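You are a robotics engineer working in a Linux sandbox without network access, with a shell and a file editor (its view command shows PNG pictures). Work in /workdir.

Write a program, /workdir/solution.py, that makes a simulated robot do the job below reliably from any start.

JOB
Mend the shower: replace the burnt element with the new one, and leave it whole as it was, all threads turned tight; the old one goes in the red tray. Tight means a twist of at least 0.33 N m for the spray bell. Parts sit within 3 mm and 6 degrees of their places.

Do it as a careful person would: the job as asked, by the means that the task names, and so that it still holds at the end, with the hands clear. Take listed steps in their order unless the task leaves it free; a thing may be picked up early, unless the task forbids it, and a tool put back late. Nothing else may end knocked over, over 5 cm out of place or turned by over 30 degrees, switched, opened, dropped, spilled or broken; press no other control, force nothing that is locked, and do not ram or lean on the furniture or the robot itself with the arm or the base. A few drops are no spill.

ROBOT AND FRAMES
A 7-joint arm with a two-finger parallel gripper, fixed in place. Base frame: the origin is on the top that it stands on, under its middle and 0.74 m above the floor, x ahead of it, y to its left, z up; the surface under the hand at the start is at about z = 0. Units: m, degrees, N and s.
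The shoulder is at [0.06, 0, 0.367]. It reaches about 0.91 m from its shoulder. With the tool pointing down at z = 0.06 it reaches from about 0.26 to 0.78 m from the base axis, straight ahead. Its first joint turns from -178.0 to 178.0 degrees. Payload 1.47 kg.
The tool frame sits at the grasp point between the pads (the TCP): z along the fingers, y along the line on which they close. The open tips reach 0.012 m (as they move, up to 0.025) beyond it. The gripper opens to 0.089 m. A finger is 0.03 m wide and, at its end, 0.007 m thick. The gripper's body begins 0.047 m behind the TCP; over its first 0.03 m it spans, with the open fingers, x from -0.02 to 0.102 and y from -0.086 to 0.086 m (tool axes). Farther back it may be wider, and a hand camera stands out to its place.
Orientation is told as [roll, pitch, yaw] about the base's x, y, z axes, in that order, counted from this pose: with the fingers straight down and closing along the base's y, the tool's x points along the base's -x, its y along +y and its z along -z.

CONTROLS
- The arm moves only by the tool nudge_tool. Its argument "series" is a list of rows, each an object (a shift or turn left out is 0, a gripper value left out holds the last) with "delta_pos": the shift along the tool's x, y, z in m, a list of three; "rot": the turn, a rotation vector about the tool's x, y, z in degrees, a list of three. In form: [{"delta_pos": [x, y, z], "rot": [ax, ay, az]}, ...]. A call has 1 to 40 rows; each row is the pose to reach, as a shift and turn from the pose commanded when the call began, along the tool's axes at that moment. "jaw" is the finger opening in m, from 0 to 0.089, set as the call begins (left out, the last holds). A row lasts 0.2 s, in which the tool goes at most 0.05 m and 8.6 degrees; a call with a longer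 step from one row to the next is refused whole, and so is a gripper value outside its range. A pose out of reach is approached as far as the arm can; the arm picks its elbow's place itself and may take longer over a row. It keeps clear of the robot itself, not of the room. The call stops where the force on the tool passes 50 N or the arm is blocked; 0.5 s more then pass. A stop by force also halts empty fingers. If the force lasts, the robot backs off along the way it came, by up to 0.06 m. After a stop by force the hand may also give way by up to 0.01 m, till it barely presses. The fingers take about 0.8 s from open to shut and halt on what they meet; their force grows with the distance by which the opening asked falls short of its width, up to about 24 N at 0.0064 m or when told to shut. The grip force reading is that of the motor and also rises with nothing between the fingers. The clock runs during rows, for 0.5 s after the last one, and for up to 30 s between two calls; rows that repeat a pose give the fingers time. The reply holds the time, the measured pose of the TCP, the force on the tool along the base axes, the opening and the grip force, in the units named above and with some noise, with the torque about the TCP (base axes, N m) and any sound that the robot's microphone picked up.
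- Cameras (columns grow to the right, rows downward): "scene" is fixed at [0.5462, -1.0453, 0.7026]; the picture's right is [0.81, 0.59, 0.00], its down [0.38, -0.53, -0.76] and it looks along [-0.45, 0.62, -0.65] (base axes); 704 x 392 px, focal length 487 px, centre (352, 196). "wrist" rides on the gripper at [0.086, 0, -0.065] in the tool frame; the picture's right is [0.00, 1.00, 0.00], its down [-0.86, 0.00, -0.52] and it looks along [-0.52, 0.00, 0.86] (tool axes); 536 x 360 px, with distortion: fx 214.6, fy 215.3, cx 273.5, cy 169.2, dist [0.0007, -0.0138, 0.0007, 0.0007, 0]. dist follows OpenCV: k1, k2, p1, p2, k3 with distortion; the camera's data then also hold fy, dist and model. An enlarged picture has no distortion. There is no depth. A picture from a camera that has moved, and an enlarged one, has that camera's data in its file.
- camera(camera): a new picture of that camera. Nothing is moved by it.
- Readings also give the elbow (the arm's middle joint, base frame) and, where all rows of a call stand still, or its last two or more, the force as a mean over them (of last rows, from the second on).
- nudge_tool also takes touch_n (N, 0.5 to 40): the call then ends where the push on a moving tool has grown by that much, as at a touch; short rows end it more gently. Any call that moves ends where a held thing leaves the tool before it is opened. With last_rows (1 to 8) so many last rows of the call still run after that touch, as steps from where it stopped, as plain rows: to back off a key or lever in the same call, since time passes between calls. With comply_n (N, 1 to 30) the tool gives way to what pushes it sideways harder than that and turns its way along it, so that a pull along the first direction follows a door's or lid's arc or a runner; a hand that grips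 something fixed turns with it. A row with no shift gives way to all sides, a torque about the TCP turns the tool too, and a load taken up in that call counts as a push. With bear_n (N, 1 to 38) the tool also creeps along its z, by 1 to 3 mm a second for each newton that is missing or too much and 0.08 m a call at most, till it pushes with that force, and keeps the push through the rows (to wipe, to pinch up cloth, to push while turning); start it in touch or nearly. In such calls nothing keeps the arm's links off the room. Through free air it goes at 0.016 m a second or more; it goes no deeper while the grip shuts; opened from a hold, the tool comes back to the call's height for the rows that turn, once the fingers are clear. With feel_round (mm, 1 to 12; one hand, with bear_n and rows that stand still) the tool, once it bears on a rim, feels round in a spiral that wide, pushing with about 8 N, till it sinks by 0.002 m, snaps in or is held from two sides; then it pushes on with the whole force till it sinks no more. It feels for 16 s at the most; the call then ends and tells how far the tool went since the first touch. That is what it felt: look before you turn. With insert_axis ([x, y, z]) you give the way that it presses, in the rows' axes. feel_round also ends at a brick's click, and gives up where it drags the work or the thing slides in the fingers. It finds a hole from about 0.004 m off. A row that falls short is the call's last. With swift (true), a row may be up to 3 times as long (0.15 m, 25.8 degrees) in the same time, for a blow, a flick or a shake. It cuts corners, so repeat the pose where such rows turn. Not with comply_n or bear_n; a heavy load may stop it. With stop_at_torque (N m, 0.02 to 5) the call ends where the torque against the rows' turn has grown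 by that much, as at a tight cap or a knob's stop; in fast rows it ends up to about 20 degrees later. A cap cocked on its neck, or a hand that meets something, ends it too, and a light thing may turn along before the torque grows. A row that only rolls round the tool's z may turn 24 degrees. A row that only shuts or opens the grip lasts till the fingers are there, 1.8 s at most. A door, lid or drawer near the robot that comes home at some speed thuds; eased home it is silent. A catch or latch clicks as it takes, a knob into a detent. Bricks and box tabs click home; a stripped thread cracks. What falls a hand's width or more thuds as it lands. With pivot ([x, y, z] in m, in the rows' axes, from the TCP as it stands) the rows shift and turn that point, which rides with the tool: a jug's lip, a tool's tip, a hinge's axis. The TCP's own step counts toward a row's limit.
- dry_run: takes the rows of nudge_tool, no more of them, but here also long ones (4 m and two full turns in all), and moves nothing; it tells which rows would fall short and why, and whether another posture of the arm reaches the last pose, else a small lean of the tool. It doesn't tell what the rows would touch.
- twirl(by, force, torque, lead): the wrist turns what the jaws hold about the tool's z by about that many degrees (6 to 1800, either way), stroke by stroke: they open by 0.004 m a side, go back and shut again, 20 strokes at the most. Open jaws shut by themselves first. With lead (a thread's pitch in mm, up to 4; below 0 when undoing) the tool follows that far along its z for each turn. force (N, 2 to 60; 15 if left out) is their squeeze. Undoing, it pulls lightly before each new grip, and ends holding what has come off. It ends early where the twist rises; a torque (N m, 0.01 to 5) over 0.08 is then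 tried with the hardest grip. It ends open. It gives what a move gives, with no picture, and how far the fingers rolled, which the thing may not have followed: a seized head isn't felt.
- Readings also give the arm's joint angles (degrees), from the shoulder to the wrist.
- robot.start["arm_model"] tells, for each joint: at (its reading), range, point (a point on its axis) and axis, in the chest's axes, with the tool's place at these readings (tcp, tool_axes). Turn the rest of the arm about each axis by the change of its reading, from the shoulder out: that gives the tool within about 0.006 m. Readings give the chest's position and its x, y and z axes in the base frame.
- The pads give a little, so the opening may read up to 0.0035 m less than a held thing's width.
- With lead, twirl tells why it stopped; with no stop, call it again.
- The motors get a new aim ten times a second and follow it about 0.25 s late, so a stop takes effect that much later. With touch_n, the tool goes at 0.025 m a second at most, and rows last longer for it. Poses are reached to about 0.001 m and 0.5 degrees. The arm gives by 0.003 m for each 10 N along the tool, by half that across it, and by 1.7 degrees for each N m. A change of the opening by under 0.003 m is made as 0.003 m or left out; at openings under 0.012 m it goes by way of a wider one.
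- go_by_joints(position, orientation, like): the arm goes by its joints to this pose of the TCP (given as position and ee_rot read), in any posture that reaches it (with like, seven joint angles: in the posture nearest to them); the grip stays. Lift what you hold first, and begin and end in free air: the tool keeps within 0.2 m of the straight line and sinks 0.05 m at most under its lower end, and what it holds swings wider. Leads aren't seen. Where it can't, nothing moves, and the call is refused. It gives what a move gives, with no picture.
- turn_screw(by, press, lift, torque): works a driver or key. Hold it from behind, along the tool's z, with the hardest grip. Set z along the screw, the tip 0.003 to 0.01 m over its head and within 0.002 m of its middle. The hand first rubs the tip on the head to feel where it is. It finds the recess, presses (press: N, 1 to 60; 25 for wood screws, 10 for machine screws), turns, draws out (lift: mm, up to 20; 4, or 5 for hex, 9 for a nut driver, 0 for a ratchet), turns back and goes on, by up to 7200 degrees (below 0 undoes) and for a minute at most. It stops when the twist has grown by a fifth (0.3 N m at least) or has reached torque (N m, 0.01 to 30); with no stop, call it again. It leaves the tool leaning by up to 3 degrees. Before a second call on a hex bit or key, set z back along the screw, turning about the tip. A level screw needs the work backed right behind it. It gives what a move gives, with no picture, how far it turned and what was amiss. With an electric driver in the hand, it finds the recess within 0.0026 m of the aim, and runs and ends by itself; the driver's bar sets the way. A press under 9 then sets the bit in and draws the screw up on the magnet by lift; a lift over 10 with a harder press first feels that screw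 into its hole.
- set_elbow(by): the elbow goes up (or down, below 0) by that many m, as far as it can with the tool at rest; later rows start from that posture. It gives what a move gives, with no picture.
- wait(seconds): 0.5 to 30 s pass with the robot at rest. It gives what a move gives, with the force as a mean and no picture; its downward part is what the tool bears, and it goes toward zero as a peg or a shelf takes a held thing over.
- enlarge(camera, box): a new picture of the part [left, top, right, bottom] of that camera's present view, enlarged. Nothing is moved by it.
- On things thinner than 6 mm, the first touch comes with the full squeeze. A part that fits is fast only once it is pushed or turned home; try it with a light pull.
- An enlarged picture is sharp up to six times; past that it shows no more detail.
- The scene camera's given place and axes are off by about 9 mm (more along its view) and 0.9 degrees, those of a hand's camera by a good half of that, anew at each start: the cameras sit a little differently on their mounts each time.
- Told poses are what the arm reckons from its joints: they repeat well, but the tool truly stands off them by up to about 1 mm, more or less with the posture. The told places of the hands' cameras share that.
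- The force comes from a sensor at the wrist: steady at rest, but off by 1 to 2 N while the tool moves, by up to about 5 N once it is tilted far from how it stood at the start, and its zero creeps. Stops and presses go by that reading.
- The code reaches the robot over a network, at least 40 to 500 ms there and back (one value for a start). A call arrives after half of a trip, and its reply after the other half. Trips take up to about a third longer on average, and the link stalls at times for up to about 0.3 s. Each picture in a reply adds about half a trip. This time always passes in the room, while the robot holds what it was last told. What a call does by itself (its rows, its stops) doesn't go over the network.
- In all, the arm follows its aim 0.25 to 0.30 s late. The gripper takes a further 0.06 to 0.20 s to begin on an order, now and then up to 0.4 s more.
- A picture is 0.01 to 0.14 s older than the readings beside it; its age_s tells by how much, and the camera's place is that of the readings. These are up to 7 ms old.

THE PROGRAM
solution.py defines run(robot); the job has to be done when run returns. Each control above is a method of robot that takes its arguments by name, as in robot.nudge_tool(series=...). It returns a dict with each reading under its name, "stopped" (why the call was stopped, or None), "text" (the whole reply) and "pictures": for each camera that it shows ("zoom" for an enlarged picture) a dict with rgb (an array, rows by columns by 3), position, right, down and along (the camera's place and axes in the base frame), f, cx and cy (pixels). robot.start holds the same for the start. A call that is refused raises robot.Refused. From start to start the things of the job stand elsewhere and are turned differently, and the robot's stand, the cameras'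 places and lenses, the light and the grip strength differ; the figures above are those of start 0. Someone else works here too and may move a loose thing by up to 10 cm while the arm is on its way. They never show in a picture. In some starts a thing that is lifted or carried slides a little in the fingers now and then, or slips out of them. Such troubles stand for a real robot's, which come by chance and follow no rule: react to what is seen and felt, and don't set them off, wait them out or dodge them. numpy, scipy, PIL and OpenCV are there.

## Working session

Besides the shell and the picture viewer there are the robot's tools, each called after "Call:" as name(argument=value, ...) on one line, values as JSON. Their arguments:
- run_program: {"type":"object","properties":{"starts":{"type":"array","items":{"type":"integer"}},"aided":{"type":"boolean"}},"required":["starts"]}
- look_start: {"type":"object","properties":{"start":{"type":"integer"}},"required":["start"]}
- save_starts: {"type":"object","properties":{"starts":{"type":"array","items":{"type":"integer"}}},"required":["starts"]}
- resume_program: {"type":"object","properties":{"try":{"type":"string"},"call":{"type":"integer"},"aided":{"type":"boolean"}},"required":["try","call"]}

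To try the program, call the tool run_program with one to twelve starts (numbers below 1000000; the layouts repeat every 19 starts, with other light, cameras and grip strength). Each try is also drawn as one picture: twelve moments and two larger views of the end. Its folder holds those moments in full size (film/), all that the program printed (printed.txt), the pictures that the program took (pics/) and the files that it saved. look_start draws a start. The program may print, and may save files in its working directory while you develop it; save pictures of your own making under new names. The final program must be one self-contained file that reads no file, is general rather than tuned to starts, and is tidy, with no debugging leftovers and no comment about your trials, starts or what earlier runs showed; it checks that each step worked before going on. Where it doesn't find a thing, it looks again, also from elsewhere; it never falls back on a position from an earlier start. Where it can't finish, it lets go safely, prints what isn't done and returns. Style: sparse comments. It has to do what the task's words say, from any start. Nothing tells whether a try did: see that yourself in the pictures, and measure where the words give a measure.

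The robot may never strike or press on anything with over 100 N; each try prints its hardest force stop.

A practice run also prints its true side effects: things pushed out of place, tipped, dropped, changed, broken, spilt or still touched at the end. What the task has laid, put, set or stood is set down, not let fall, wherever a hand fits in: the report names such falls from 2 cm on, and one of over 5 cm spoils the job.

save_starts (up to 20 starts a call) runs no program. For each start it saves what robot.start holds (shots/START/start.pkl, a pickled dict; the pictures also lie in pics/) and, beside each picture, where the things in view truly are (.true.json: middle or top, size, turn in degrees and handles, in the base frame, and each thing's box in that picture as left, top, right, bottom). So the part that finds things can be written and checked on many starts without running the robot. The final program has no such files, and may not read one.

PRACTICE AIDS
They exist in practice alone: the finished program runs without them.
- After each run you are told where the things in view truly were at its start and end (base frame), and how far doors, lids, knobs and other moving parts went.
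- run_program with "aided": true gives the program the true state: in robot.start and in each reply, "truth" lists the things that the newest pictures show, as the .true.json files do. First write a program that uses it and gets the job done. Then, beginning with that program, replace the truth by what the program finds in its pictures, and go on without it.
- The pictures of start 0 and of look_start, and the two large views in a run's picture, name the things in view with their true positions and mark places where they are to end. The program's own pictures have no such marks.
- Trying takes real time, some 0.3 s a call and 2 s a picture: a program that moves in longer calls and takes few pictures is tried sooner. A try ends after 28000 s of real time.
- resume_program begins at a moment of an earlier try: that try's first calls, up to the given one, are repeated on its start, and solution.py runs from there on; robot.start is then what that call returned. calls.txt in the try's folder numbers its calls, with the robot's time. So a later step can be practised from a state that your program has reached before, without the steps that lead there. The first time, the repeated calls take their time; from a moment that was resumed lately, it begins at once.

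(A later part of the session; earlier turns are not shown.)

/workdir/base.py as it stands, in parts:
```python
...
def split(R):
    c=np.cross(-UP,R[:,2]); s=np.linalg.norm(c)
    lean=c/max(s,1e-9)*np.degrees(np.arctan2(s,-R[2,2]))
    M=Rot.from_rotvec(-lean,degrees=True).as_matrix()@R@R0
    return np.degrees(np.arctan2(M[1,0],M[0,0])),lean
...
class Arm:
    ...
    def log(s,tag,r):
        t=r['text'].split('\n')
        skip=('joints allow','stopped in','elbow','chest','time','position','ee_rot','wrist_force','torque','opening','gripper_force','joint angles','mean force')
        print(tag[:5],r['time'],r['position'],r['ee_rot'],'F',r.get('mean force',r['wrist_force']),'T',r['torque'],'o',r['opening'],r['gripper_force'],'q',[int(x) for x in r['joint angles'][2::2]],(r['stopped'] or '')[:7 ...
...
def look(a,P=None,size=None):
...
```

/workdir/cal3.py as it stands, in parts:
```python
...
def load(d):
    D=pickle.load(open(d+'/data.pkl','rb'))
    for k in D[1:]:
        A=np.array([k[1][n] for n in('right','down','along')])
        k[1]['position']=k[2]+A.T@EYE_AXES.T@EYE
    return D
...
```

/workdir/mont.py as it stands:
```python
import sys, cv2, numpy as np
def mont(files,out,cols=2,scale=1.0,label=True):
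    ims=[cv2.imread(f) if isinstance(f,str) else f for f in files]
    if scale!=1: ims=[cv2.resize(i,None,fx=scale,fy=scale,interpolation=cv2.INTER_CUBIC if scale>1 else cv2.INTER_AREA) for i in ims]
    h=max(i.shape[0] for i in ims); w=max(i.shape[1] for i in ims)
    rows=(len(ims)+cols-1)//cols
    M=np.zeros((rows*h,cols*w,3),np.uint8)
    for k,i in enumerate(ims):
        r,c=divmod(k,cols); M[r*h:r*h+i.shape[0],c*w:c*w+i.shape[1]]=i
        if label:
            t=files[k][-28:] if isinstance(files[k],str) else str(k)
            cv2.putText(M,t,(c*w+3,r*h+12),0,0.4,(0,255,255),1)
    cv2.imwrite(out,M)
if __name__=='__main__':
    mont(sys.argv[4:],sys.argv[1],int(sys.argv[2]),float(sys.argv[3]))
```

View /workdir/v/a.png

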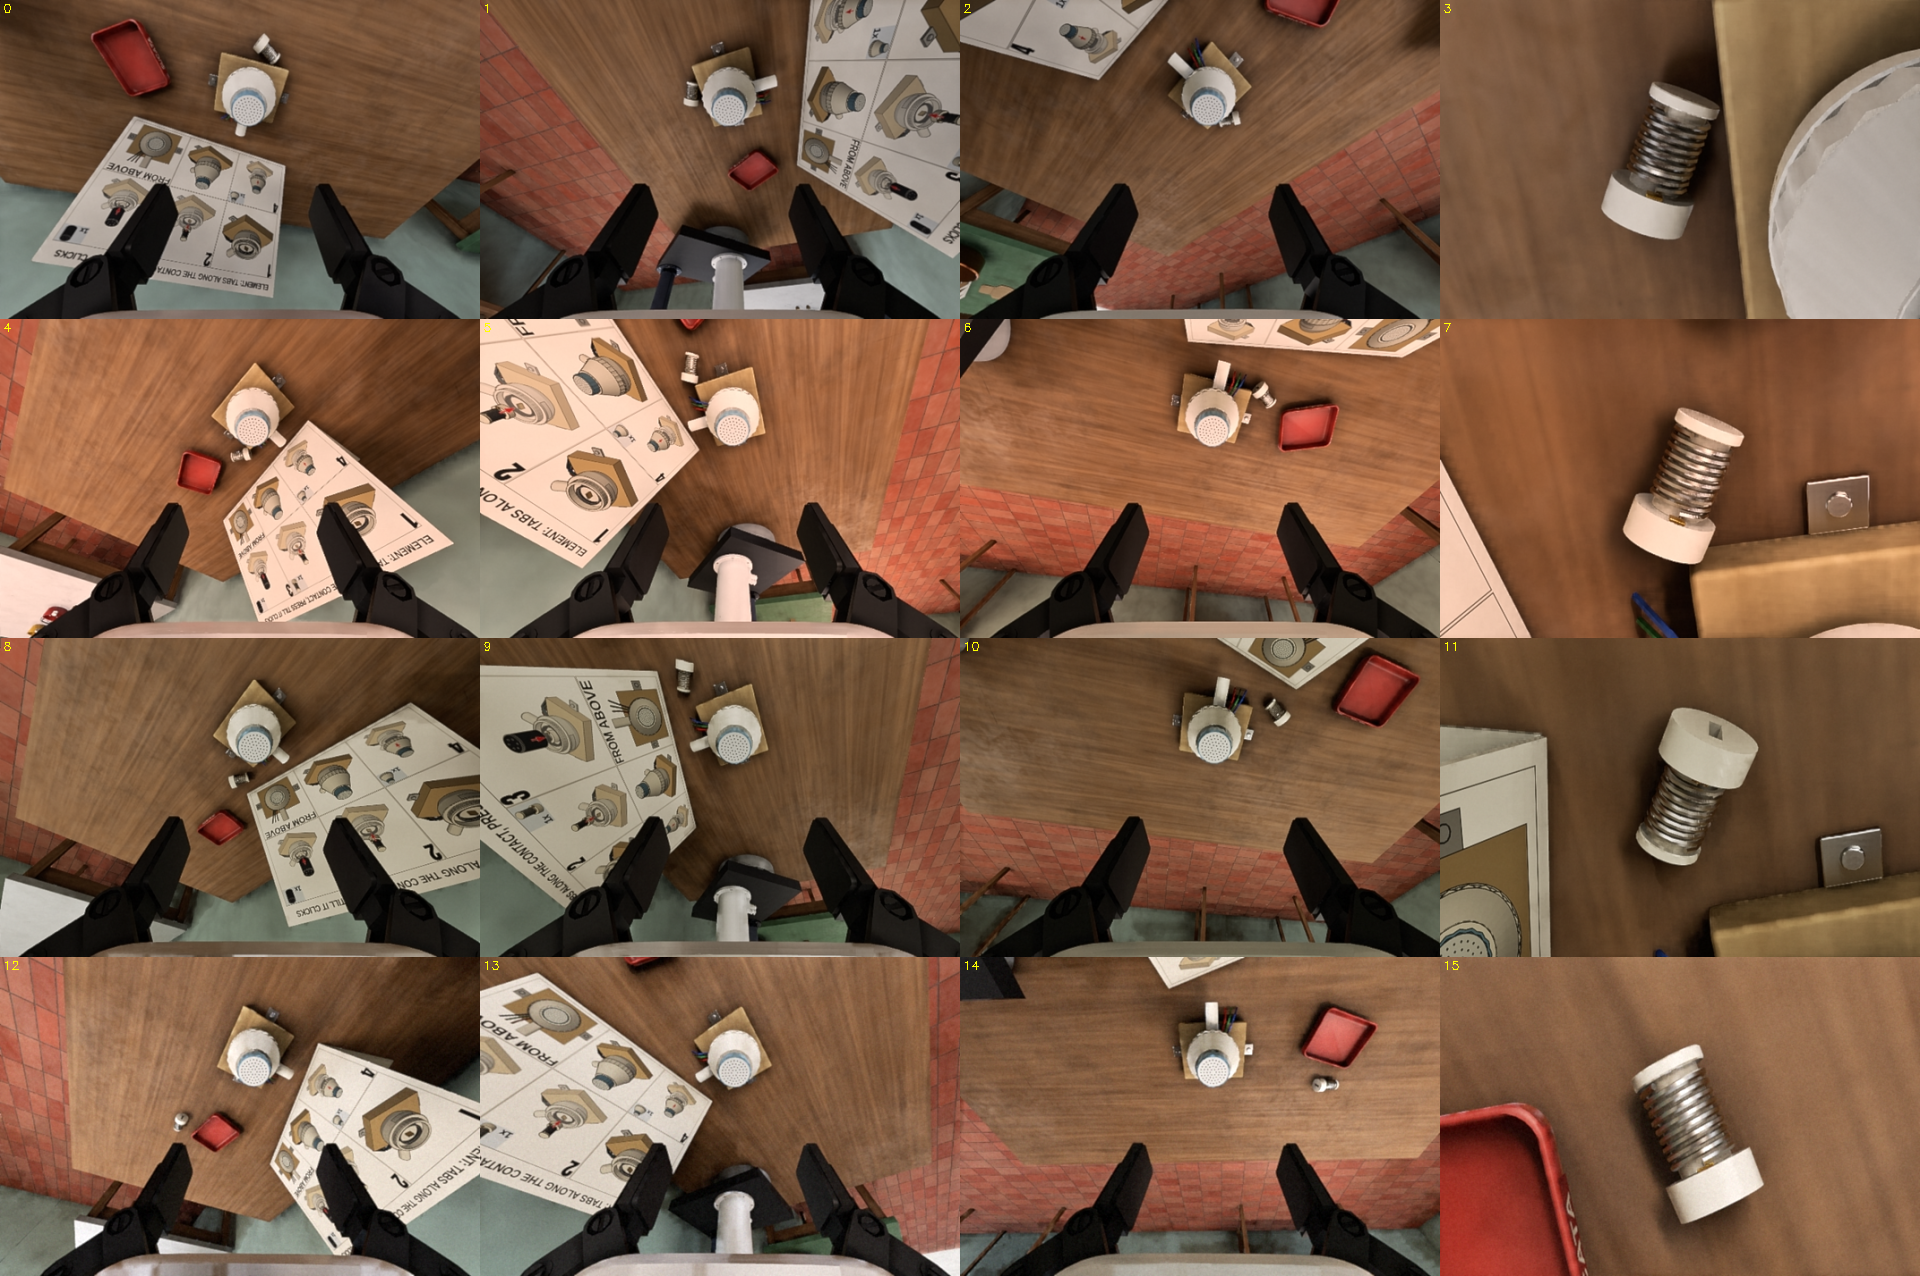

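View /workdir/v/b.png

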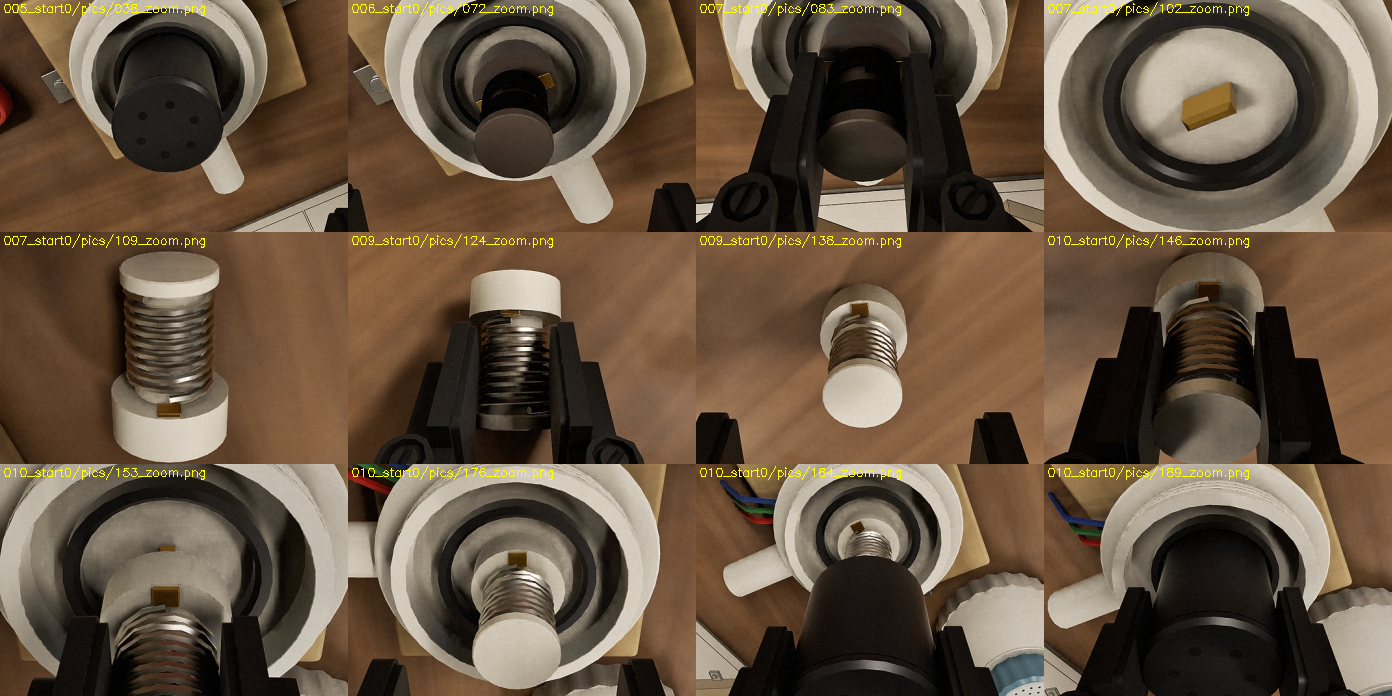

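```bash
mkdir -p /workdir/src /workdir/old && cd /workdir && cat > src/a_geometry.py <<'E'
"""Mend the shower: bell and cover off, burnt element into the tray, new element in, close up."""
import itertools
from dataclasses import dataclass

import cv2
import numpy as np
from scipy.optimize import least_squares
from scipy.spatial.transform import Rotation

UP = np.array([0.0, 0.0, 1.0])
SHOULDER = np.array([0.06, 0.0, 0.367])
WRIST_REACH = 0.635
OPEN = 0.089

SEAT = 0.062
NECK_TOP = 0.078
BLADE_TOP = 0.072
TRAY_FLOOR = 0.004
LEAD = 0.003
TWIST_WANTED, TWIST_ENOUGH = 0.47, 0.40


class Setback(Exception):
    """A step didn't work out; it can be tried again after a new look."""


# ---------------------------------------------------------------- geometry

def wrap(angle, period=360.0):
    return (angle + period / 2) % period - period / 2


def turned(axis, angle):
    return Rotation.from_rotvec(np.multiply(axis, angle), degrees=True).as_matrix()


def direction(heading, tilt=90.0):
    h, t = np.radians([heading, tilt])
    return np.array([np.cos(h) * np.sin(t), np.sin(h) * np.sin(t), np.cos(t)])


def heading_of(vector):
    return np.degrees(np.arctan2(vector[1], vector[0]))


def outward(point):
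    return heading_of(point[:2] - SHOULDER[:2])


def at_height(point, z):
    return np.array([point[0], point[1], z])


def apart(a, b):
    return np.hypot(a[0] - b[0], a[1] - b[1])


def tool_axes(heading, pitch=0.0, roll=0.0):
    """Fingers down with the camera towards heading; pitch swings the fingers that way."""
    return turned(UP, heading) @ turned([1, 0, 0], 180 + roll) @ turned([0, 1, 0], pitch)


class Box:
    SIGNS = np.array(list(itertools.product((-1, 1), repeat=3)))

    def __init__(self, origin, axes, spans, tone=None):
        spans = np.array(spans, float)
        self.centre = origin + axes @ spans.mean(1)
        self.axes, self.half, self.tone = axes, np.abs(spans[:, 1] - spans[:, 0]) / 2, tone

    def outline(self):
        if self.half.max() > 0.1:
            return self.skin(0.03)
        return self.centre + (self.SIGNS * self.half) @ self.axes.T

    def skin(self, spacing):
        ticks = [np.linspace(-1, 1, int(np.ceil(2 * h / spacing)) + 1) for h in self.half]
        grid = np.stack(np.meshgrid(*ticks), -1).reshape(-1, 3)
        return self.centre + (grid[np.abs(grid).max(1) == 1] * self.half) @ self.axes.T

    def distance(self, points):
        excess = np.abs((points - self.centre) @ self.axes) - self.half
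        return np.linalg.norm(np.maximum(excess, 0), axis=-1) + np.minimum(excess.max(-1), 0)


class Cone:
    CIRCLE = np.array([direction(h)[:2] for h in range(0, 360, 10)])

    def __init__(self, origin, axis, low, high, low_radius, high_radius, tone=None):
        self.origin, self.axis, self.tone = origin, axis, tone
        self.ends, self.radii = (low, high), (low_radius, high_radius)

    def outline(self):
        x, y, z = self.axis
        h = np.arctan2(y, x)
        ring = self.CIRCLE @ [[-np.sin(h), np.cos(h), 0],
                              [np.cos(h) * z, np.sin(h) * z, -np.hypot(x, y)]]
        return np.vstack([self.origin + self.axis * end + radius * ring
                          for end, radius in zip(self.ends, self.radii)])

    def distance(self, points):
        offset = points - self.origin
        along = offset @ self.axis
        side = np.sqrt(np.maximum((offset ** 2).sum(-1) - along ** 2, 0))
        side -= np.interp(along, self.ends, self.radii)
        end = np.maximum(self.ends[0] - along, along - self.ends[1])
        return np.hypot(np.maximum(side, 0), np.maximum(end, 0)) + np.minimum(np.maximum(side, end), 0)


@dataclass(frozen=True)
class Kind:
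    """A round part: its sections from the foot up, each (low, high, radius, radius, tone)."""
    name: str
    tone: str
    sections: tuple
    lying_tilt: float
    width: float
    grip_depth: float

    @property
    def length(self):
        return self.sections[-1][1]

    @property
    def radius(self):
        return self.sections[0][2]


def element_sections(body, coil):
    return ((0, 0.0135, 0.016, 0.016, body), (0.0135, 0.0445, 0.012, 0.012, coil),
            (0.0445, 0.048, 0.0125, 0.0125, body))


NEW = Kind("new element", "white", element_sections("white", "metal"), 95.5, 0.0245, 0.024)
BURNT = Kind("burnt element", "black", element_sections("black", "black"), 95.5, 0.0245, 0.024)
COVER = Kind("cover", "black", ((0, 0.056, 0.023, 0.023, "black"),), 90.0, 0.0455, 0.025)
BELL = Kind("spray bell", "white",
            ((0, 0.018, 0.0505, 0.0505, "white"), (0.018, 0.066, 0.049, 0.029, "white"),
             (0.066, 0.084, 0.0265, 0.0265, "blue"), (0.084, 0.086, 0.025, 0.025, "white")),
            109.0, 0.0525, 0.016)


class Part:
    """A round part at some place; its axis runs from the foot to the top."""

    def __init__(self, kind, centre, axis=UP):
        self.kind, self.centre, self.axis = kind, np.array(centre, float), axis
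        self.foot = self.centre - axis * kind.length / 2
        self.top = self.centre + axis * kind.length / 2
        self.tilt = np.degrees(np.arccos(np.clip(axis[2], -1, 1)))
        self.pieces = [Cone(self.foot, axis, *section) for section in kind.sections]

    @classmethod
    def resting(cls, kind, place, tilt=0.0, heading=0.0, floor=0.0):
        axis = direction(heading, tilt)
        lowest = min((end - kind.length / 2) * axis[2] - radius * np.hypot(*axis[:2])
                     for s in kind.sections for end, radius in zip(s[:2], s[2:4]))
        return cls(kind, at_height(place, floor - lowest), axis)


class Tray:
    def __init__(self, x, y, heading):
        self.centre, self.axes = np.array([x, y, 0.0]), turned(UP, heading)
        self.pieces = [Box(self.centre, self.axes, [(-0.059, 0.059), (-0.049, 0.049), (0, 0.022)], "red")]


def block_pieces(centre, heading):
    """The block under the shower, with its lugs, the wires and the pipe."""
    axes = turned(UP, heading)
    return [Box(centre, axes, [(-0.093, 0.093), (-0.012, 0.012), (0, 0.005)]),
            Box(centre, axes, [(-0.07, 0.07), (-0.06, 0.06), (0, 0.024)], "tan"),
            Box(centre, axes, [(0.012, 0.055), (0.04, 0.097), (0, 0.04)]),
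            Cone(centre + 0.045 * UP, axes[:, 1], 0.04, 0.094, 0.011, 0.011, "white")]


def body_pieces(centre):
    return [Cone(centre, UP, 0.024, SEAT, 0.051, 0.051), Cone(centre, UP, SEAT, NECK_TOP, 0.042, 0.042)]


def leaflet_pieces(x, y, heading):
    """The leaflet's leaning face and the foot behind it; heading runs along its lower edge."""
    axes = turned(UP, heading)
    edge = np.array([x, y, 0.0])
    return [Box(edge, axes, [(-0.21, 0.21), (0.02, 0.19), (0, 0.02)]),
            Box(edge, axes @ turned([1, 0, 0], 55.2), [(-0.21, 0.21), (0, 0.323), (-0.003, 0)], "paper")]


STAND = [Cone(np.zeros(3), UP, 0, 0.11, 0.22, 0.22), Cone(np.zeros(3), UP, 0.11, 0.45, 0.14, 0.14)]


def tip_reach(opening):
    """How far the fingertips stand beyond the TCP."""
    return np.sqrt(0.055 ** 2 - (opening / 2 - 0.009) ** 2) - 0.0299


def finger_pieces(position, axes, opening):
    tip, inner = tip_reach(opening), opening / 2
    steps = ((0, 0.02, 0.007), (0.02, 0.045, 0.015), (0.045, 0.08, 0.042))
    return [Box(position, axes, [(-0.015, 0.015), (side * inner, side * (inner + thick)), (tip - back, tip - front)])
            for side in (-1, 1) for front, back, thick in steps]


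def palm_piece(position, axes):
    return Box(position, axes, [(-0.0375, 0.0375), (-0.052, 0.052), (-0.15, -0.055)])


E
cat > src/b_vision.py <<'E'
# ---------------------------------------------------------------- pictures

def ramp(value, low, high):
    return np.clip((value - low) / (high - low) * 2 - 1, -1, 1)


class View:
    """A picture with its camera's place. Colours are judged against the table's."""

    def __init__(self, picture, position, axes, hand=()):
        self.rgb = picture["rgb"]
        self.focal = np.array([picture["f"], picture.get("fy", picture["f"])])
        self.middle = np.array([picture["cx"], picture["cy"]]) - 0.5
        self.size = np.array(self.rgb.shape[1::-1])
        self.told = np.array(position, float), np.array(axes, float)
        self.position, self.axes = self.told
        self.hand = list(hand)
        self.tones = {}

    def corrected(self, fix):
        self.position = self.told[0] + fix[:3] @ self.told[1]
        self.axes = Rotation.from_rotvec(fix[3:]).as_matrix() @ self.told[1]
        return self

    def depth(self, points):
        return (points - self.position) @ self.axes[2]

    def project(self, points):
        local = (points - self.position) @ self.axes.T
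        return self.middle + self.focal * local[..., :2] / np.maximum(local[..., 2:], 1e-3)

    def on_level(self, pixels, z):
        flat = (np.asarray(pixels, float) - self.middle) / self.focal
        rays = flat @ self.axes[:2] + self.axes[2]
        return self.position + rays * (z - self.position[2]) / np.minimum(rays[..., 2:], -1e-3)

    def scale(self, point):
        return self.focal[0] / max(self.depth(point), 0.02)

    def pixels(self):
        return np.dstack(np.meshgrid(*map(np.arange, self.size)))

    def log_colours(self):
        red, green, blue = cv2.split(np.log(cv2.GaussianBlur(self.rgb.astype(np.float32), (0, 0), 0.8) + 6))
        return np.dstack([red - green, blue - green, green])

    def table_colour(self, within):
        """The commonest warm colour among the pixels chosen."""
        colours = self.log_colours()[within]
        colours = colours[colours[:, 0] - colours[:, 1] > 0.25]
        counts, reds, blues = np.histogram2d(*colours[:, :2].T, 60, [(-0.2, 1.0), (-1.0, 0.2)])
        i, j = np.unravel_index(cv2.GaussianBlur(counts, (0, 0), 1.5).argmax(), counts.shape)
        return np.median(colours[np.hypot(*(colours[:, :2] - [reds[i], blues[j]]).T) < 0.08], 0)

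    def judge(self, table):
        """Maps from -1 to 1 of how far each pixel looks like each tone."""
        red, blue, light = cv2.split(self.log_colours() - np.float32(table))
        grey, hue = (blue - red) / 0.63, red + 0.9 * blue
        plain = (np.abs(grey) < 0.25) & (np.abs(hue) < 0.06)
        if plain.mean() > 0.15:
            light = light - np.clip(np.median(light[plain]), -0.5, 0.5)
        white = np.minimum(ramp(grey + 0.6 * light, 0.45, 0.95), ramp(-np.abs(hue), -0.3, -0.15))
        self.tones = {
            "white": white,
            "paper": np.minimum(ramp(np.minimum(grey, 1) + light, 0.9, 1.3), ramp(-np.abs(hue), -0.2, -0.1)),
            "metal": 0.4 * ramp(grey, 0.05, 0.55),
            "black": ramp(grey - light, 0.9, 1.5),
            "blue": ramp(grey, 1.0, 1.4),
            "red": ramp(hue, 0.15, 0.35),
            "tan": np.minimum(ramp(-hue, 0.02, 0.09), ramp(-grey, -0.7, -0.4)),
            "brass": ramp(-grey, -0.5, 0.0),
            "table": np.minimum(ramp(-np.abs(grey + 0.1), -0.7, -0.5), ramp(-np.abs(hue), -0.16, -0.1))}
        return self

    def hull(self, piece):
        points = piece.outline()
        points = points[self.depth(points) > 0.015]
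        return cv2.convexHull(self.project(points).astype(np.float32))[:, 0] if len(points) else None

    def covered(self, pieces, margin=0.0):
        mask = np.zeros(self.rgb.shape[:2], np.uint8)
        for piece in pieces:
            hull = self.hull(piece)
            if hull is not None:
                corners = np.round(hull).astype(np.int32)
                cv2.fillConvexPoly(mask, corners, 1)
                rim = int(2 * margin * self.scale(piece.outline().mean(0)))
                cv2.polylines(mask, [corners], True, 1, int(np.clip(rim, 1, 40)))
        return mask > 0


class Evidence:
    """What a view says about an outline, leaving out the pixels that known things explain."""

    def __init__(self, view, known=(), margin=0.003):
        self.view = view
        self.open = ~(view.covered(known, margin) | view.covered(view.hand, 0.002))
        self.tones = {name: tone * self.open for name, tone in view.tones.items()}

    def draw(self, pieces, border=0):
        """The pieces' numbers, painted in their order, and the part of the picture that they fill."""
        hulls = [self.view.hull(piece) for piece in pieces]
        seen = [hull for hull in hulls if hull is not None] or [np.zeros((1, 2))]
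        low = np.clip(np.vstack(seen).min(0) - border, 0, self.view.size - 1).astype(int)
        high = np.clip(np.vstack(seen).max(0) + border + 2, low + 1, self.view.size).astype(int)
        labels = np.zeros((high - low)[::-1], np.uint8)
        for number, hull in enumerate(hulls, 1):
            if hull is not None:
                cv2.fillConvexPoly(labels, np.round((hull - low) * 16).astype(np.int32), number, shift=4)
        return labels, np.s_[low[1]:high[1], low[0]:high[0]]

    def score(self, pieces):
        labels, window = self.draw(pieces)
        return sum(float(self.tones[piece.tone][window][labels == number].sum())
                   for number, piece in enumerate(pieces, 1) if piece.tone)

    def match(self, pieces, tone):
        """Near 1 where the tone fills the outline and ends there."""
        border = max(2, int(0.004 * self.view.scale(pieces[0].outline().mean(0))))
        labels, window = self.draw(pieces, border)
        inside = np.isin(labels, [n for n, piece in enumerate(pieces, 1) if piece.tone == tone])
        around = (cv2.distanceTransform(np.uint8(labels == 0), cv2.DIST_L2, 3) <= border) & (labels == 0)
        if inside.sum() < 20 or not around.any():
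            return 0.0
        whole = cv2.contourArea(cv2.convexHull(np.vstack([self.view.hull(piece) for piece in pieces])))
        values = self.tones[tone][window]
        return float(values[inside].mean() - values[around].mean()) / 2 * min(1, 1.3 * (labels > 0).sum() / whole)

    def blobs(self, tone, z, least, most):
        """Places at height z of the patches of a tone whose area lies between least and most."""
        _, _, stats, middles = cv2.connectedComponentsWithStats(np.uint8(self.tones[tone] > 0))
        places = self.view.on_level(middles[1:], z)
        areas = stats[1:, 4] * (self.view.depth(places) / self.view.focal[0]) ** 2
        near = np.hypot(*(places - SHOULDER)[:, :2].T) < 1.0
        return list(places[near & (areas > least) & (areas < most) & (stats[1:, 4] > 8)])


def fit(shape, starts, steps, evidences, halvings=4, keep=1):
    """The values at which shape(values) covers most of its tones, by a pattern search."""
    def score(values):
        pieces = shape(values)
        return sum(evidence.score(pieces) for evidence in evidences)

    moves = [move for move in itertools.product((-1, 0, 1), repeat=len(steps)) if 0 < np.abs(move).sum() <= 2]
    moves = np.array(sorted(moves, key=lambda move: np.abs(move).sum())) * steps
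    results = []
    for values in sorted(np.array(starts, float), key=score)[-keep:]:
        best = score(values)
        for level in range(halvings):
            for _ in range(8):
                before = best
                for move in moves / 2 ** level:
                    if (trial := score(values + move)) > best:
                        values, best = values + move, trial
                if best == before:
                    break
        results.append((best, values))
    return max(results, key=lambda result: result[0])[::-1]


def far_first(pieces, view):
    return sorted(pieces, key=lambda piece: -(view.position - piece.origin) @ piece.axis < piece.ends[0]
                  and -piece.ends[0] or piece.ends[0])


E
cat src/a_geometry.py src/b_vision.py > core.py
cat > t_tones.py <<'E'
from core import *
import pickle,glob,sys
from mont import mont
import cal3
fixes=pickle.load(open('fixes.pkl','rb'))
np.set_printoptions(precision=3,suppress=True,linewidth=200)
def mk(pic,p=None,R=None,fix=np.zeros(6),o=OPEN):
    hand=[]
    if p is not None: hand=finger_pieces(p,R,o)+[palm_piece(p,R)]
    return View(pic,pic['position'],[pic[k] for k in('right','down','along')],hand).corrected(fix)
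def data(s):
    d=f'runs/012_start{s}'; D=cal3.load(d); x=fixes[d]
    V={}
    for k in D:
        V.setdefault(k[0],[]).append(mk(k[1]) if k[0]=='scene' else mk(k[1],k[2],k[3],x[:6],0.0525 if k[0]=='hand' else OPEN))
    S=np.r_[x[6:8],0]
    w=V['wide'][1]; G=w.on_level(w.pixels(),0)
    t=w.table_colour(np.hypot(*(G-S)[...,:2].transpose(2,0,1))<0.3)
    w=V['scene'][0]; G=w.on_level(w.pixels(),0)
    ts=w.table_colour(np.hypot(*(G-S)[...,:2].transpose(2,0,1))<0.3)
    for k in V:
        for v in V[k]: v.judge(ts if k=='scene' else t)
    return V,S,D[-1][5],t,ts
def g(m): return cv2.cvtColor(np.uint8((m+1)*127),cv2.COLOR_GRAY2BGR)
STARTS=(0,1,4,5,6,7,8,10,12,15,16,17)
if __name__=='__main__':
    ims=[]
    for s in STARTS:
        V,S,T,t,ts=data(s)
        F=at_height(S,0.148)
        def at(v,P):
            u=v.project(P).astype(int); return np.median(v.log_colours()[u[1]-2:u[1]+3,u[0]-2:u[0]+3].reshape(-1,3),0)
        print(s,t,ts,'white-table',at(V['cal'][0],F)-t)
        if s in (6,7,8,10):
            v=V['wide'][0]
            im=v.rgb[...,::-1].copy(); m=v.covered(v.hand,0.002); im[m]=im[m]*0.6+[0,100,0]
            ims+=[im]+[g(v.tones[k]) for k in('white','paper','tan','table')]
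    mont(ims,'v/a.png',5,0.72)
E
python3 t_tones.py
```

```text
0 [ 0.325 -0.372  4.532] [ 0.311 -0.376  4.529] white-table [-0.292  0.325  0.651]
1 [ 0.29 -0.35  4.34] [ 0.294 -0.37   4.362] white-table [-0.308  0.369  0.787]
4 [ 0.289 -0.287  4.608] [ 0.325 -0.324  4.63 ] white-table [-0.283  0.291  0.698]
5 [ 0.301 -0.329  4.532] [ 0.291 -0.339  4.639] white-table [-0.313  0.344  0.646]
6 [ 0.448 -0.427  4.639] [ 0.272 -0.347  4.693] white-table [-0.291  0.338  0.717]
7 [ 0.31  -0.396  4.39 ] [ 0.298 -0.431  4.302] white-table [-0.295  0.324  0.771]
8 [ 0.334 -0.349  4.566] [ 0.328 -0.323  4.434] white-table [-0.299  0.314  0.814]
10 [ 0.331 -0.345  4.41 ] [ 0.312 -0.356  4.37 ] white-table [-0.296  0.325  0.824]
12 [ 0.309 -0.298  4.453] [ 0.275 -0.31   4.491] white-table [-0.279  0.284  0.661]
15 [ 0.291 -0.31   4.474] [ 0.235 -0.306  4.719] white-table [-0.298  0.31   0.812]
16 [ 0.261 -0.314  4.793] [ 0.291 -0.341  4.649] white-table [-0.266  0.303  0.565]
17 [ 0.255 -0.32   4.483] [ 0.311 -0.333  4.564] white-table [-0.285  0.301  0.792]
```

View /workdir/v/a.png

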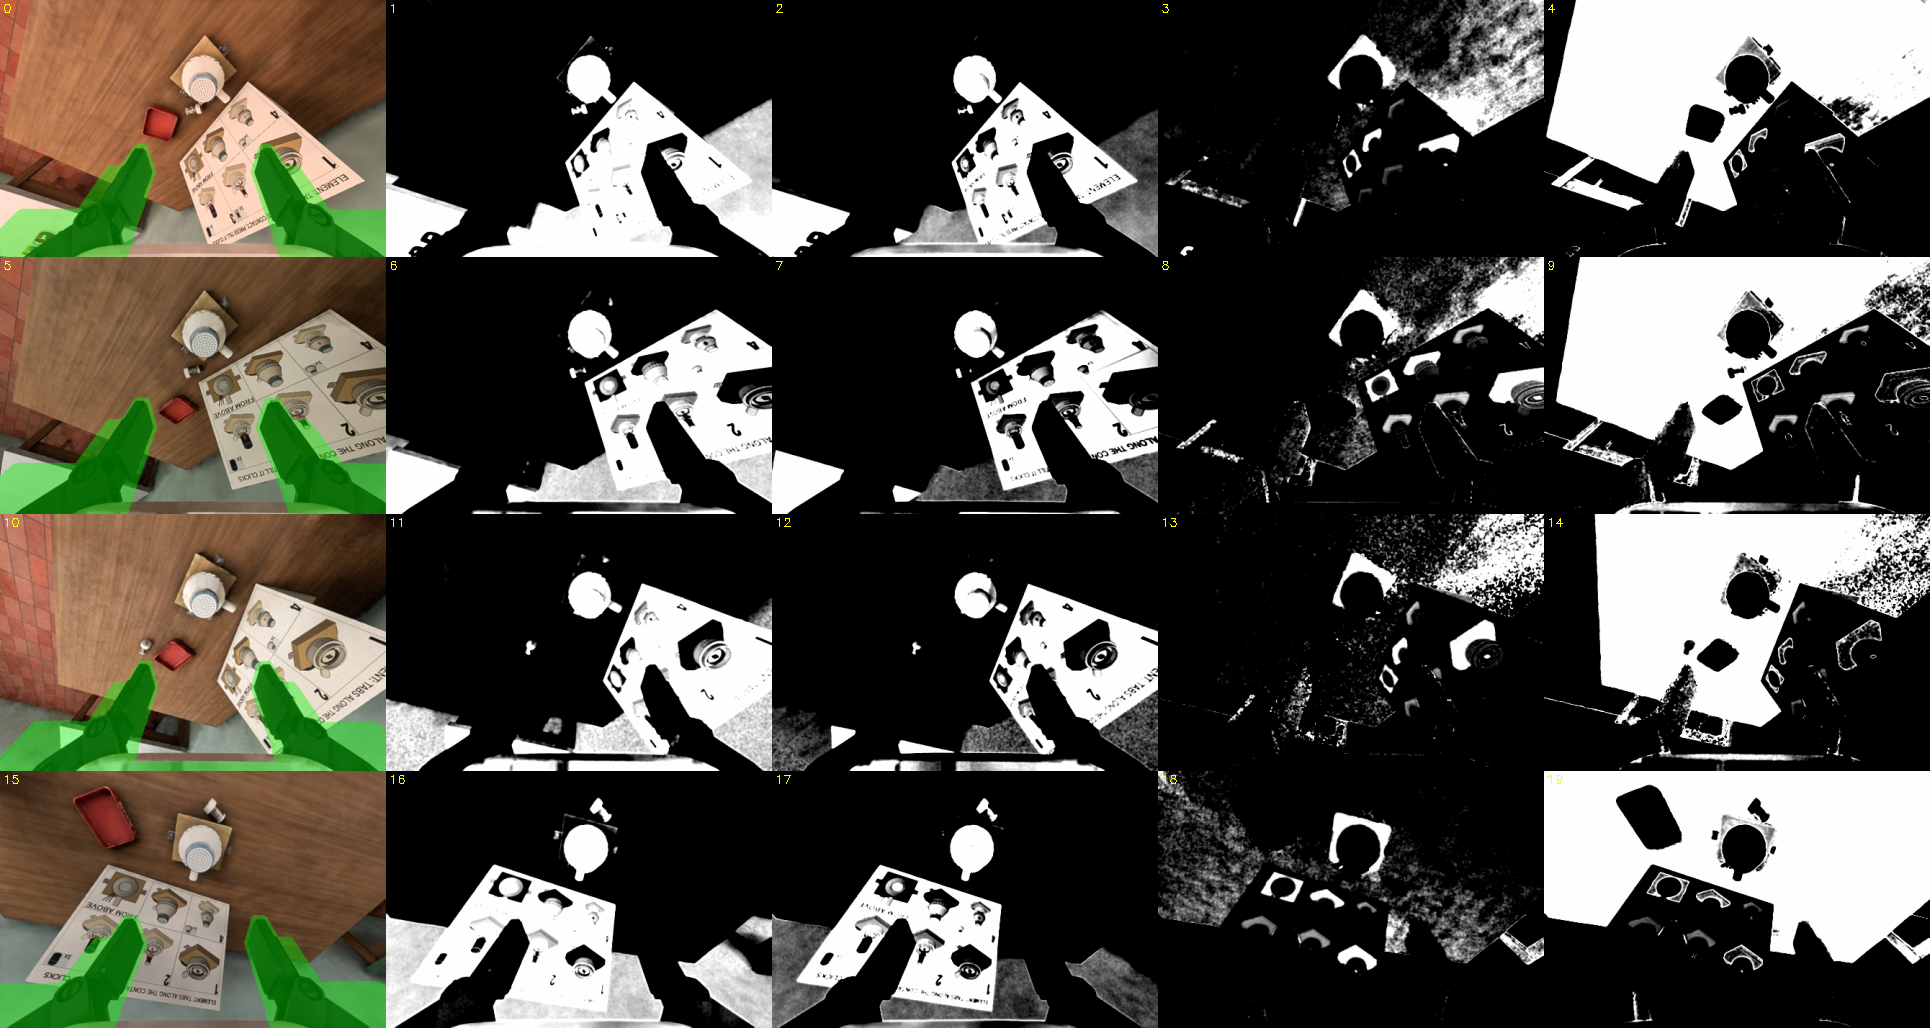

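```bash
cd /workdir && python3 - <<'E'
s=open('src/b_vision.py').read()
s=s[:s.index('def far_first')]
s=s.replace('ramp(np.minimum(grey, 1) + light, 0.9, 1.3), ramp(-np.abs(hue), -0.2, -0.1))','ramp(np.minimum(grey, 1) + light, 1.1, 1.4), ramp(-np.abs(hue), -0.16, -0.06))')
s=s.replace('"tan": np.minimum(ramp(-hue, 0.02, 0.09), ramp(-grey, -0.7, -0.4)),','"tan": np.minimum(ramp(0.1 * light - hue, 0.03, 0.11), ramp(-grey, -0.7, -0.4)),')
open('src/b_vision.py','w').write(s)
s=open('src/a_geometry.py').read()
s=s.replace('''        return cls(kind, at_height(place, floor - lowest), axis)
''','''        return cls(kind, at_height(place, floor - lowest), axis)

    def seen_from(self, view):
        return self.pieces if (view.position - self.centre) @ self.axis > 0 else self.pieces[::-1]
''')
open('src/a_geometry.py','w').write(s)
E
cat > src/c_find.py <<'E'
# ---------------------------------------------------------------- finding things

def fit_part(kind, evidence, place, floor=0.0, halvings=4):
    """The resting pose near a place that suits the picture best, and how well it matches."""
    view, results = evidence.view, []
    step = kind.radius / 4
    for tilt in (0.0, kind.lying_tilt, 180.0):
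        def part(values):
            return Part.resting(kind, values, tilt, values[-1], floor)

        if tilt % 180:
            starts = [[*(place + direction(heading) * shift * kind.length)[:2], heading]
                      for heading in range(0, 360, 30) for shift in (-0.4, 0, 0.35)]
            steps, keep = [step, step, 12], 3
        else:
            starts = [(place + direction(heading) * shift * kind.radius)[:2]
                      for heading in range(0, 360, 90) for shift in (0, 1)]
            steps, keep = [step, step], 1
        values, score = fit(lambda v: part(v).seen_from(view), starts, steps, [evidence], halvings, keep)
        results.append((score - abs(score) * 0.03 * (tilt == 180), part(values)))
    best = max(results, key=lambda result: result[0])[1]
    return best, evidence.match(best.seen_from(view), kind.tone)


def spot_parts(kind, evidence, near, floor=0.0):
    """Likely poses of a part in a wide picture, the likeliest first."""
    area = 2 * kind.radius * kind.length
    places = evidence.blobs(kind.tone, floor + kind.radius, 0.1 * area, 3 * area)
    places.sort(key=lambda place: apart(place, near))
    found = [fit_part(kind, evidence, place, floor, 3) for place in places[:5]]
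    return sorted((f for f in found if f[1] > 0.3), key=lambda f: 0.5 * apart(f[0].centre, near) - f[1])


def spot_tray(evidence):
    found = []
    for place in evidence.blobs("red", 0.011, 0.003, 0.03):
        starts = [[*place[:2], heading] for heading in range(0, 180, 30)]
        tray = Tray(*fit(lambda v: Tray(*v).pieces, starts, [0.008, 0.008, 10], [evidence], 3)[0])
        found.append((tray, evidence.match(tray.pieces, "red")))
    return max(found, key=lambda f: f[1], default=(None, 0.0))


def spot_showers(evidence):
    """Places where a white bell with a blue nozzle stands on the shower, the likeliest first."""
    def bell(values):
        return Part.resting(BELL, values, floor=SEAT).pieces

    found = []
    for place in evidence.blobs("blue", 0.137, 0.0001, 0.004):
        values, _ = fit(bell, [place[:2]], [0.012, 0.012], [evidence], 3)
        labels, window = evidence.draw(bell(values))
        if (labels == 3).any():
            blue = evidence.tones["blue"][window][labels == 3].mean()
            found.append((evidence.match(bell(values), "white") + 0.3 * blue, at_height(values, 0)))
    return [place for match, place in sorted(found, key=lambda f: -f[0]) if match > 0.4]


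def fit_block(centre, evidences):
    starts = [[heading] for heading in range(0, 360, 10)]
    return fit(lambda v: block_pieces(centre, v[0]), starts, [4], evidences, 3)[0][0]


def fit_leaflet(centre, evidences):
    starts = [[*(centre + direction(h + 90) * gap + direction(h) * aside)[:2], h]
              for h in range(0, 360, 20) for gap in (0.13, 0.25) for aside in (-0.15, 0, 0.15)]
    values, score = fit(lambda v: leaflet_pieces(*v)[1:], starts, [0.03, 0.03, 6], evidences, 4, 3)
    return leaflet_pieces(*values) if score > 2000 else []


def fit_blade(centre, evidence):
    """Middle and heading of the brass contact in the empty seat, and how well they match."""
    def blade(values):
        axes = turned(UP, values[2])
        return [Box(at_height(values, 0), axes, [(-0.007, 0.007), (-0.0021, 0.0021), (SEAT, 0.070)], "brass"),
                Box(at_height(values, 0), axes, [(-0.007, 0.007), (-0.001, 0.001), (SEAT, BLADE_TOP)], "brass")]

    starts = [[*centre[:2], heading] for heading in range(0, 180, 15)]
    values, _ = fit(blade, starts, [0.0008, 0.0008, 6], [evidence])
    return at_height(values, 0), values[2], evidence.match(blade(values), "brass")


def tab_heading(element, evidence):
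    """Heading of the upright element's brass tab that is nearer to the camera, or None."""
    def with_tabs(values):
        axes = turned(UP, values[0])
        tabs = [Box(element.foot, axes, [(side * 0.0122, side * 0.0158), (-0.003, 0.003), (0.0135, 0.0148)], "brass")
                for side in (-1, 1)]
        return tabs + [Cone(element.foot, element.axis, 0.015, NEW.length, 0.0125, 0.0128)]

    facing = heading_of(evidence.view.position - element.foot)
    (heading,), _ = fit(with_tabs, [[facing + a] for a in range(-90, 90, 6)], [3], [evidence], 3)
    labels, window = evidence.draw(with_tabs([heading]))
    seen = evidence.tones["brass"][window][(labels == 1) | (labels == 2)]
    return heading if len(seen) > 20 and seen.mean() > 0.1 else None


HOLE_PITCH = 0.0048
HOLES = np.array([k * HOLE_PITCH * np.exp(2j * np.pi * j / (6 * k)) for k in range(1, 5) for j in range(6 * k)])


def spray_holes(view, face):
    """Pixels of the bell's holes, their places in its pattern, and the pattern's turn in radians."""
    mm = view.scale(face) / 1000
    grey = cv2.GaussianBlur(view.rgb[..., 1].astype(np.float32), (0, 0), 0.7)
    kernel = cv2.getStructuringElement(cv2.MORPH_ELLIPSE, (int(3.2 * mm) | 1,) * 2)
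    dark = grey < 0.68 * cv2.morphologyEx(grey, cv2.MORPH_CLOSE, kernel)
    _, _, stats, middles = cv2.connectedComponentsWithStats(np.uint8(dark))
    area = stats[:, 4] / mm ** 2
    pixels = middles[(area > 0.3) & (area < 3) & (stats[:, 2:4].max(1) < 2.6 * mm)]
    spots = view.on_level(pixels, face[2]) @ [1, 1j, 0]
    among = ((np.abs(spots[:, None] - spots) < 0.0075).sum(1) >= 3) & (np.abs(spots - face @ [1, 1j, 0]) < 0.036)
    pixels, spots = pixels[among], spots[among]
    if len(spots) < 25:
        raise Setback("the spray holes aren't seen")
    ticks = np.arange(-0.005, 0.0051, 0.0005)
    centres = np.median(spots.real) + 1j * np.median(spots.imag) + (ticks[:, None] + 1j * ticks).ravel()
    rings = np.abs(spots - centres[:, None]) / HOLE_PITCH
    centre = centres[np.exp(-((rings - np.clip(rings.round(), 1, 4)) / 0.15) ** 2).sum(1).argmax()]
    turns = np.radians(np.arange(0, 60, 1.5))
    misses = np.abs((spots - centre)[None, :, None] - np.exp(1j * turns)[:, None, None] * HOLES)
    best = np.exp(-(misses.min(2) / 0.001) ** 2).sum(1).argmax()
    matched = misses[best].min(1) < 0.0018
    if matched.sum() < 25:
        raise Setback("the spray holes don't form their pattern")
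    return pixels[matched], HOLES[misses[best].argmin(1)][matched], turns[best]


def calibrate(views, face, fix):
    """The camera's mounting error and the place of the bell's face, from views all round it."""
    found = [spray_holes(view.corrected(fix), face) for view in views]
    first = found[0][2]
    patterns = [holes * np.exp(1j * np.pi / 3 * np.round((turn - first) * 3 / np.pi)) for _, holes, turn in found]

    def misses(x):
        errors = np.concatenate([
            view.corrected(x[:6]).on_level(pixels, face[2]) @ [1, 1j, 0] - x[6] - 1j * x[7] - pattern * np.exp(1j * x[8])
            for view, (pixels, _, _), pattern in zip(views, found, patterns)]) * 1000
        return np.r_[errors.real, errors.imag, x[:3] / 0.005, x[3:6] / 0.003]

    result = least_squares(misses, np.r_[fix, face[:2], first], x_scale=0.001)
    if np.sqrt(np.mean(result.fun ** 2)) > 0.6:
        raise Setback("the views of the bell don't agree")
    return result.x[:6], at_height(result.x[6:8], face[2])


E
cat src/[abc]_*.py > core.py
cat > t_find.py <<'E'
from t_tones import *
import time,json
def ov(v,pieces,im=None,col=(0,255,0)):
    if im is None: im=v.rgb[...,::-1].copy()
    for p in pieces:
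        h=v.hull(p)
        if h is not None: cv2.polylines(im,[np.round(h*16).astype(np.int32)],True,col,1,cv2.LINE_AA,4)
    return im
if __name__=='__main__':
  ims=[]
  for s in STARTS:
    V,S,T,t,ts=data(s); t0=time.time()
    known=body_pieces(S)+Part.resting(BELL,S,floor=SEAT).pieces
    E=[Evidence(v,known) for v in V['wide']]
    h=fit_block(S,E); known+=block_pieces(S,h)
    L=fit_leaflet(S,[Evidence(v,known) for v in V['wide']]); known+=L+STAND
    t1=time.time()
    E=[Evidence(v,known) for v in V['wide']]
    tr=[spot_tray(e) for e in E]; tray=max(tr,key=lambda f:f[1])[0]
    TT=T.get('scrap tray',T.get('red tray'))
    el=[spot_parts(NEW,e,S) for e in E]
    C=np.array(T['new element']['centre'])
    print(s,'block %.1f'%wrap(h-T['spray bell']['yaw']),'tray',[round(m,2) for _,m in tr],(tray.centre-TT['top'])[:2]*1000,'el',[[(round(m,2),round(apart(p.centre,C)*1000)) for p,m in f] for f in el],'%.1f %.1f'%(t1-t0,time.time()-t1))
    e=Evidence(V['el'][0],known); t0=time.time(); p,m=fit_part(NEW,e,C+[.004,.003,0])
    print('    ',(p.centre-C)*1000,p.tilt,'%.1f'%wrap(heading_of(p.axis)-T['new element']['yaw']),round(m,2),'%.1f'%(time.time()-t0),[ (round(apart(q,S)*1000)) for v in V['wide']+V['scene'] for q in spot_showers(Evidence(v,STAND))[:2]])
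    ims+=[ov(V['wide'][0],known+tray.pieces+p.pieces),ov(V['el'][0],p.pieces+known)]
  mont(ims,'v/a.png',6,0.6)
E
python3 t_find.py
```

```text
0 block 0.0 tray [0.71, np.float64(0.32), 0.82] [-0.066  1.137] el [[(0.77, 1), (0.3, 401)], [(0.79, 4)], [(0.65, 5)]] 0.5 1.4
     [-1.5   0.5  -0.08] 95.5 -0.5 0.87 0.2 [2, 1, 2, 14, 12]
1 block 0.0 tray [0.59, 0.0, 0.64] [1.284 1.548] el [[(0.84, 2)], [], [(0.83, 2)]] 0.5 0.3
     [ 1.    0.   -0.08] 95.5 0.5 0.97 0.2 [2, 1, 1, 2, 1, 17]
4 block 0.0 tray [0.81, np.float64(0.15), 0.69] [0.068 1.675] el [[(0.7, 2)], [(0.84, 1), (0.49, 112)], [(0.6, 7), (0.4, 110)]] 0.5 0.8
     [ 0.5  -0.5  -0.08] 95.5 -1.0 0.94 0.2 [2, 1, 2, 26, 27]
5 block 0.0 tray [0.84, 0.0, 0.81] [-2.358  2.482] el [[(0.84, 2)], [(0.89, 2), (0.35, 1325)], [(0.86, 1)]] 0.4 0.8
     [ 0.5  -1.   -0.08] 95.5 0.0 0.96 0.1 [2, 2, 11, 13]
6 block 0.0 tray [0.74, 0.0, 0.75] [1.543 0.987] el [[(0.64, 2)], [(0.86, 1)], [(0.63, 1)]] 0.5 0.5
     [ 0.   -1.   -0.08] 95.5 -1.0 0.84 0.2 [1, 2, 2, 1, 23, 24]
7 block 0.0 tray [0.89, 0.0, 0.73] [-2.868  0.804] el [[(0.77, 2)], [(0.91, 1), (0.9, 0)], [(0.81, 1), (0.81, 1)]] 0.6 0.7
     [ 0.    0.   -0.08] 95.5 -1.0 0.95 0.1 [0, 1, 2, 26]
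8 block 0.0 tray [0.85, 0.0, 0.64] [-4.178  3.971] el [[(0.66, 7)], [], [(0.8, 3)]] 0.5 0.4
     [ 0.   -1.   -0.08] 95.5 0.5 0.9 0.2 [1, 0, 3, 18, 22]
10 block 0.0 tray [0.59, 0.77, np.float64(0.26)] [ 1.143 -0.615] el [[(0.81, 2)], [(0.74, 2)], [(0.32, 16), (0.31, 897)]] 0.5 0.6
     [ 0.   -1.   -0.08] 95.5 -2.0 0.75 0.2 [1, 1, 0, 1, 3]
12 block 0.0 tray [0.83, np.float64(0.21), 0.71] [0.004 1.512] el [[(0.46, 17), (0.43, 323), (0.4, 324)], [(0.76, 1), (0.4, 316), (np.float64(0.34), 333)], [(0.33, 1), (0.3, 320)]] 0.4 1.4
     [ 0.5  -0.5  -0.08] 95.5 -0.5 0.8 0.2 [2, 1, 2, 13, 13]
15 block 1.0 tray [0.75, 0.0, 0.69] [1.277 4.37 ] el [[(0.47, 2)], [(0.74, 1)], [(0.43, 2)]] 0.5 0.5
     [ 0.5  -0.5  -0.08] 95.5 1.0 0.53 0.2 [2, 2, 0, 27, 24]
16 block -1.0 tray [0.92, 0.0, 0.86] [-1.15  0.25] el [[(0.77, 3)], [(0.91, 2)], [(0.83, 3), (0.83, 3)]] 0.5 0.7
     [ 0.5  -1.   -0.08] 95.5 -0.5 0.96 0.2 [2, 2, 18]
17 block 0.0 tray [0.86, np.float64(0.24), 0.86] [0.253 0.65 ] el [[(0.54, 3)], [(0.83, 0)], [(0.76, 1)]] 0.4 0.4
     [ 0.   -1.   -0.08] 95.5 -0.0 0.94 0.1 [1, 1, 1, 10, 9]
```

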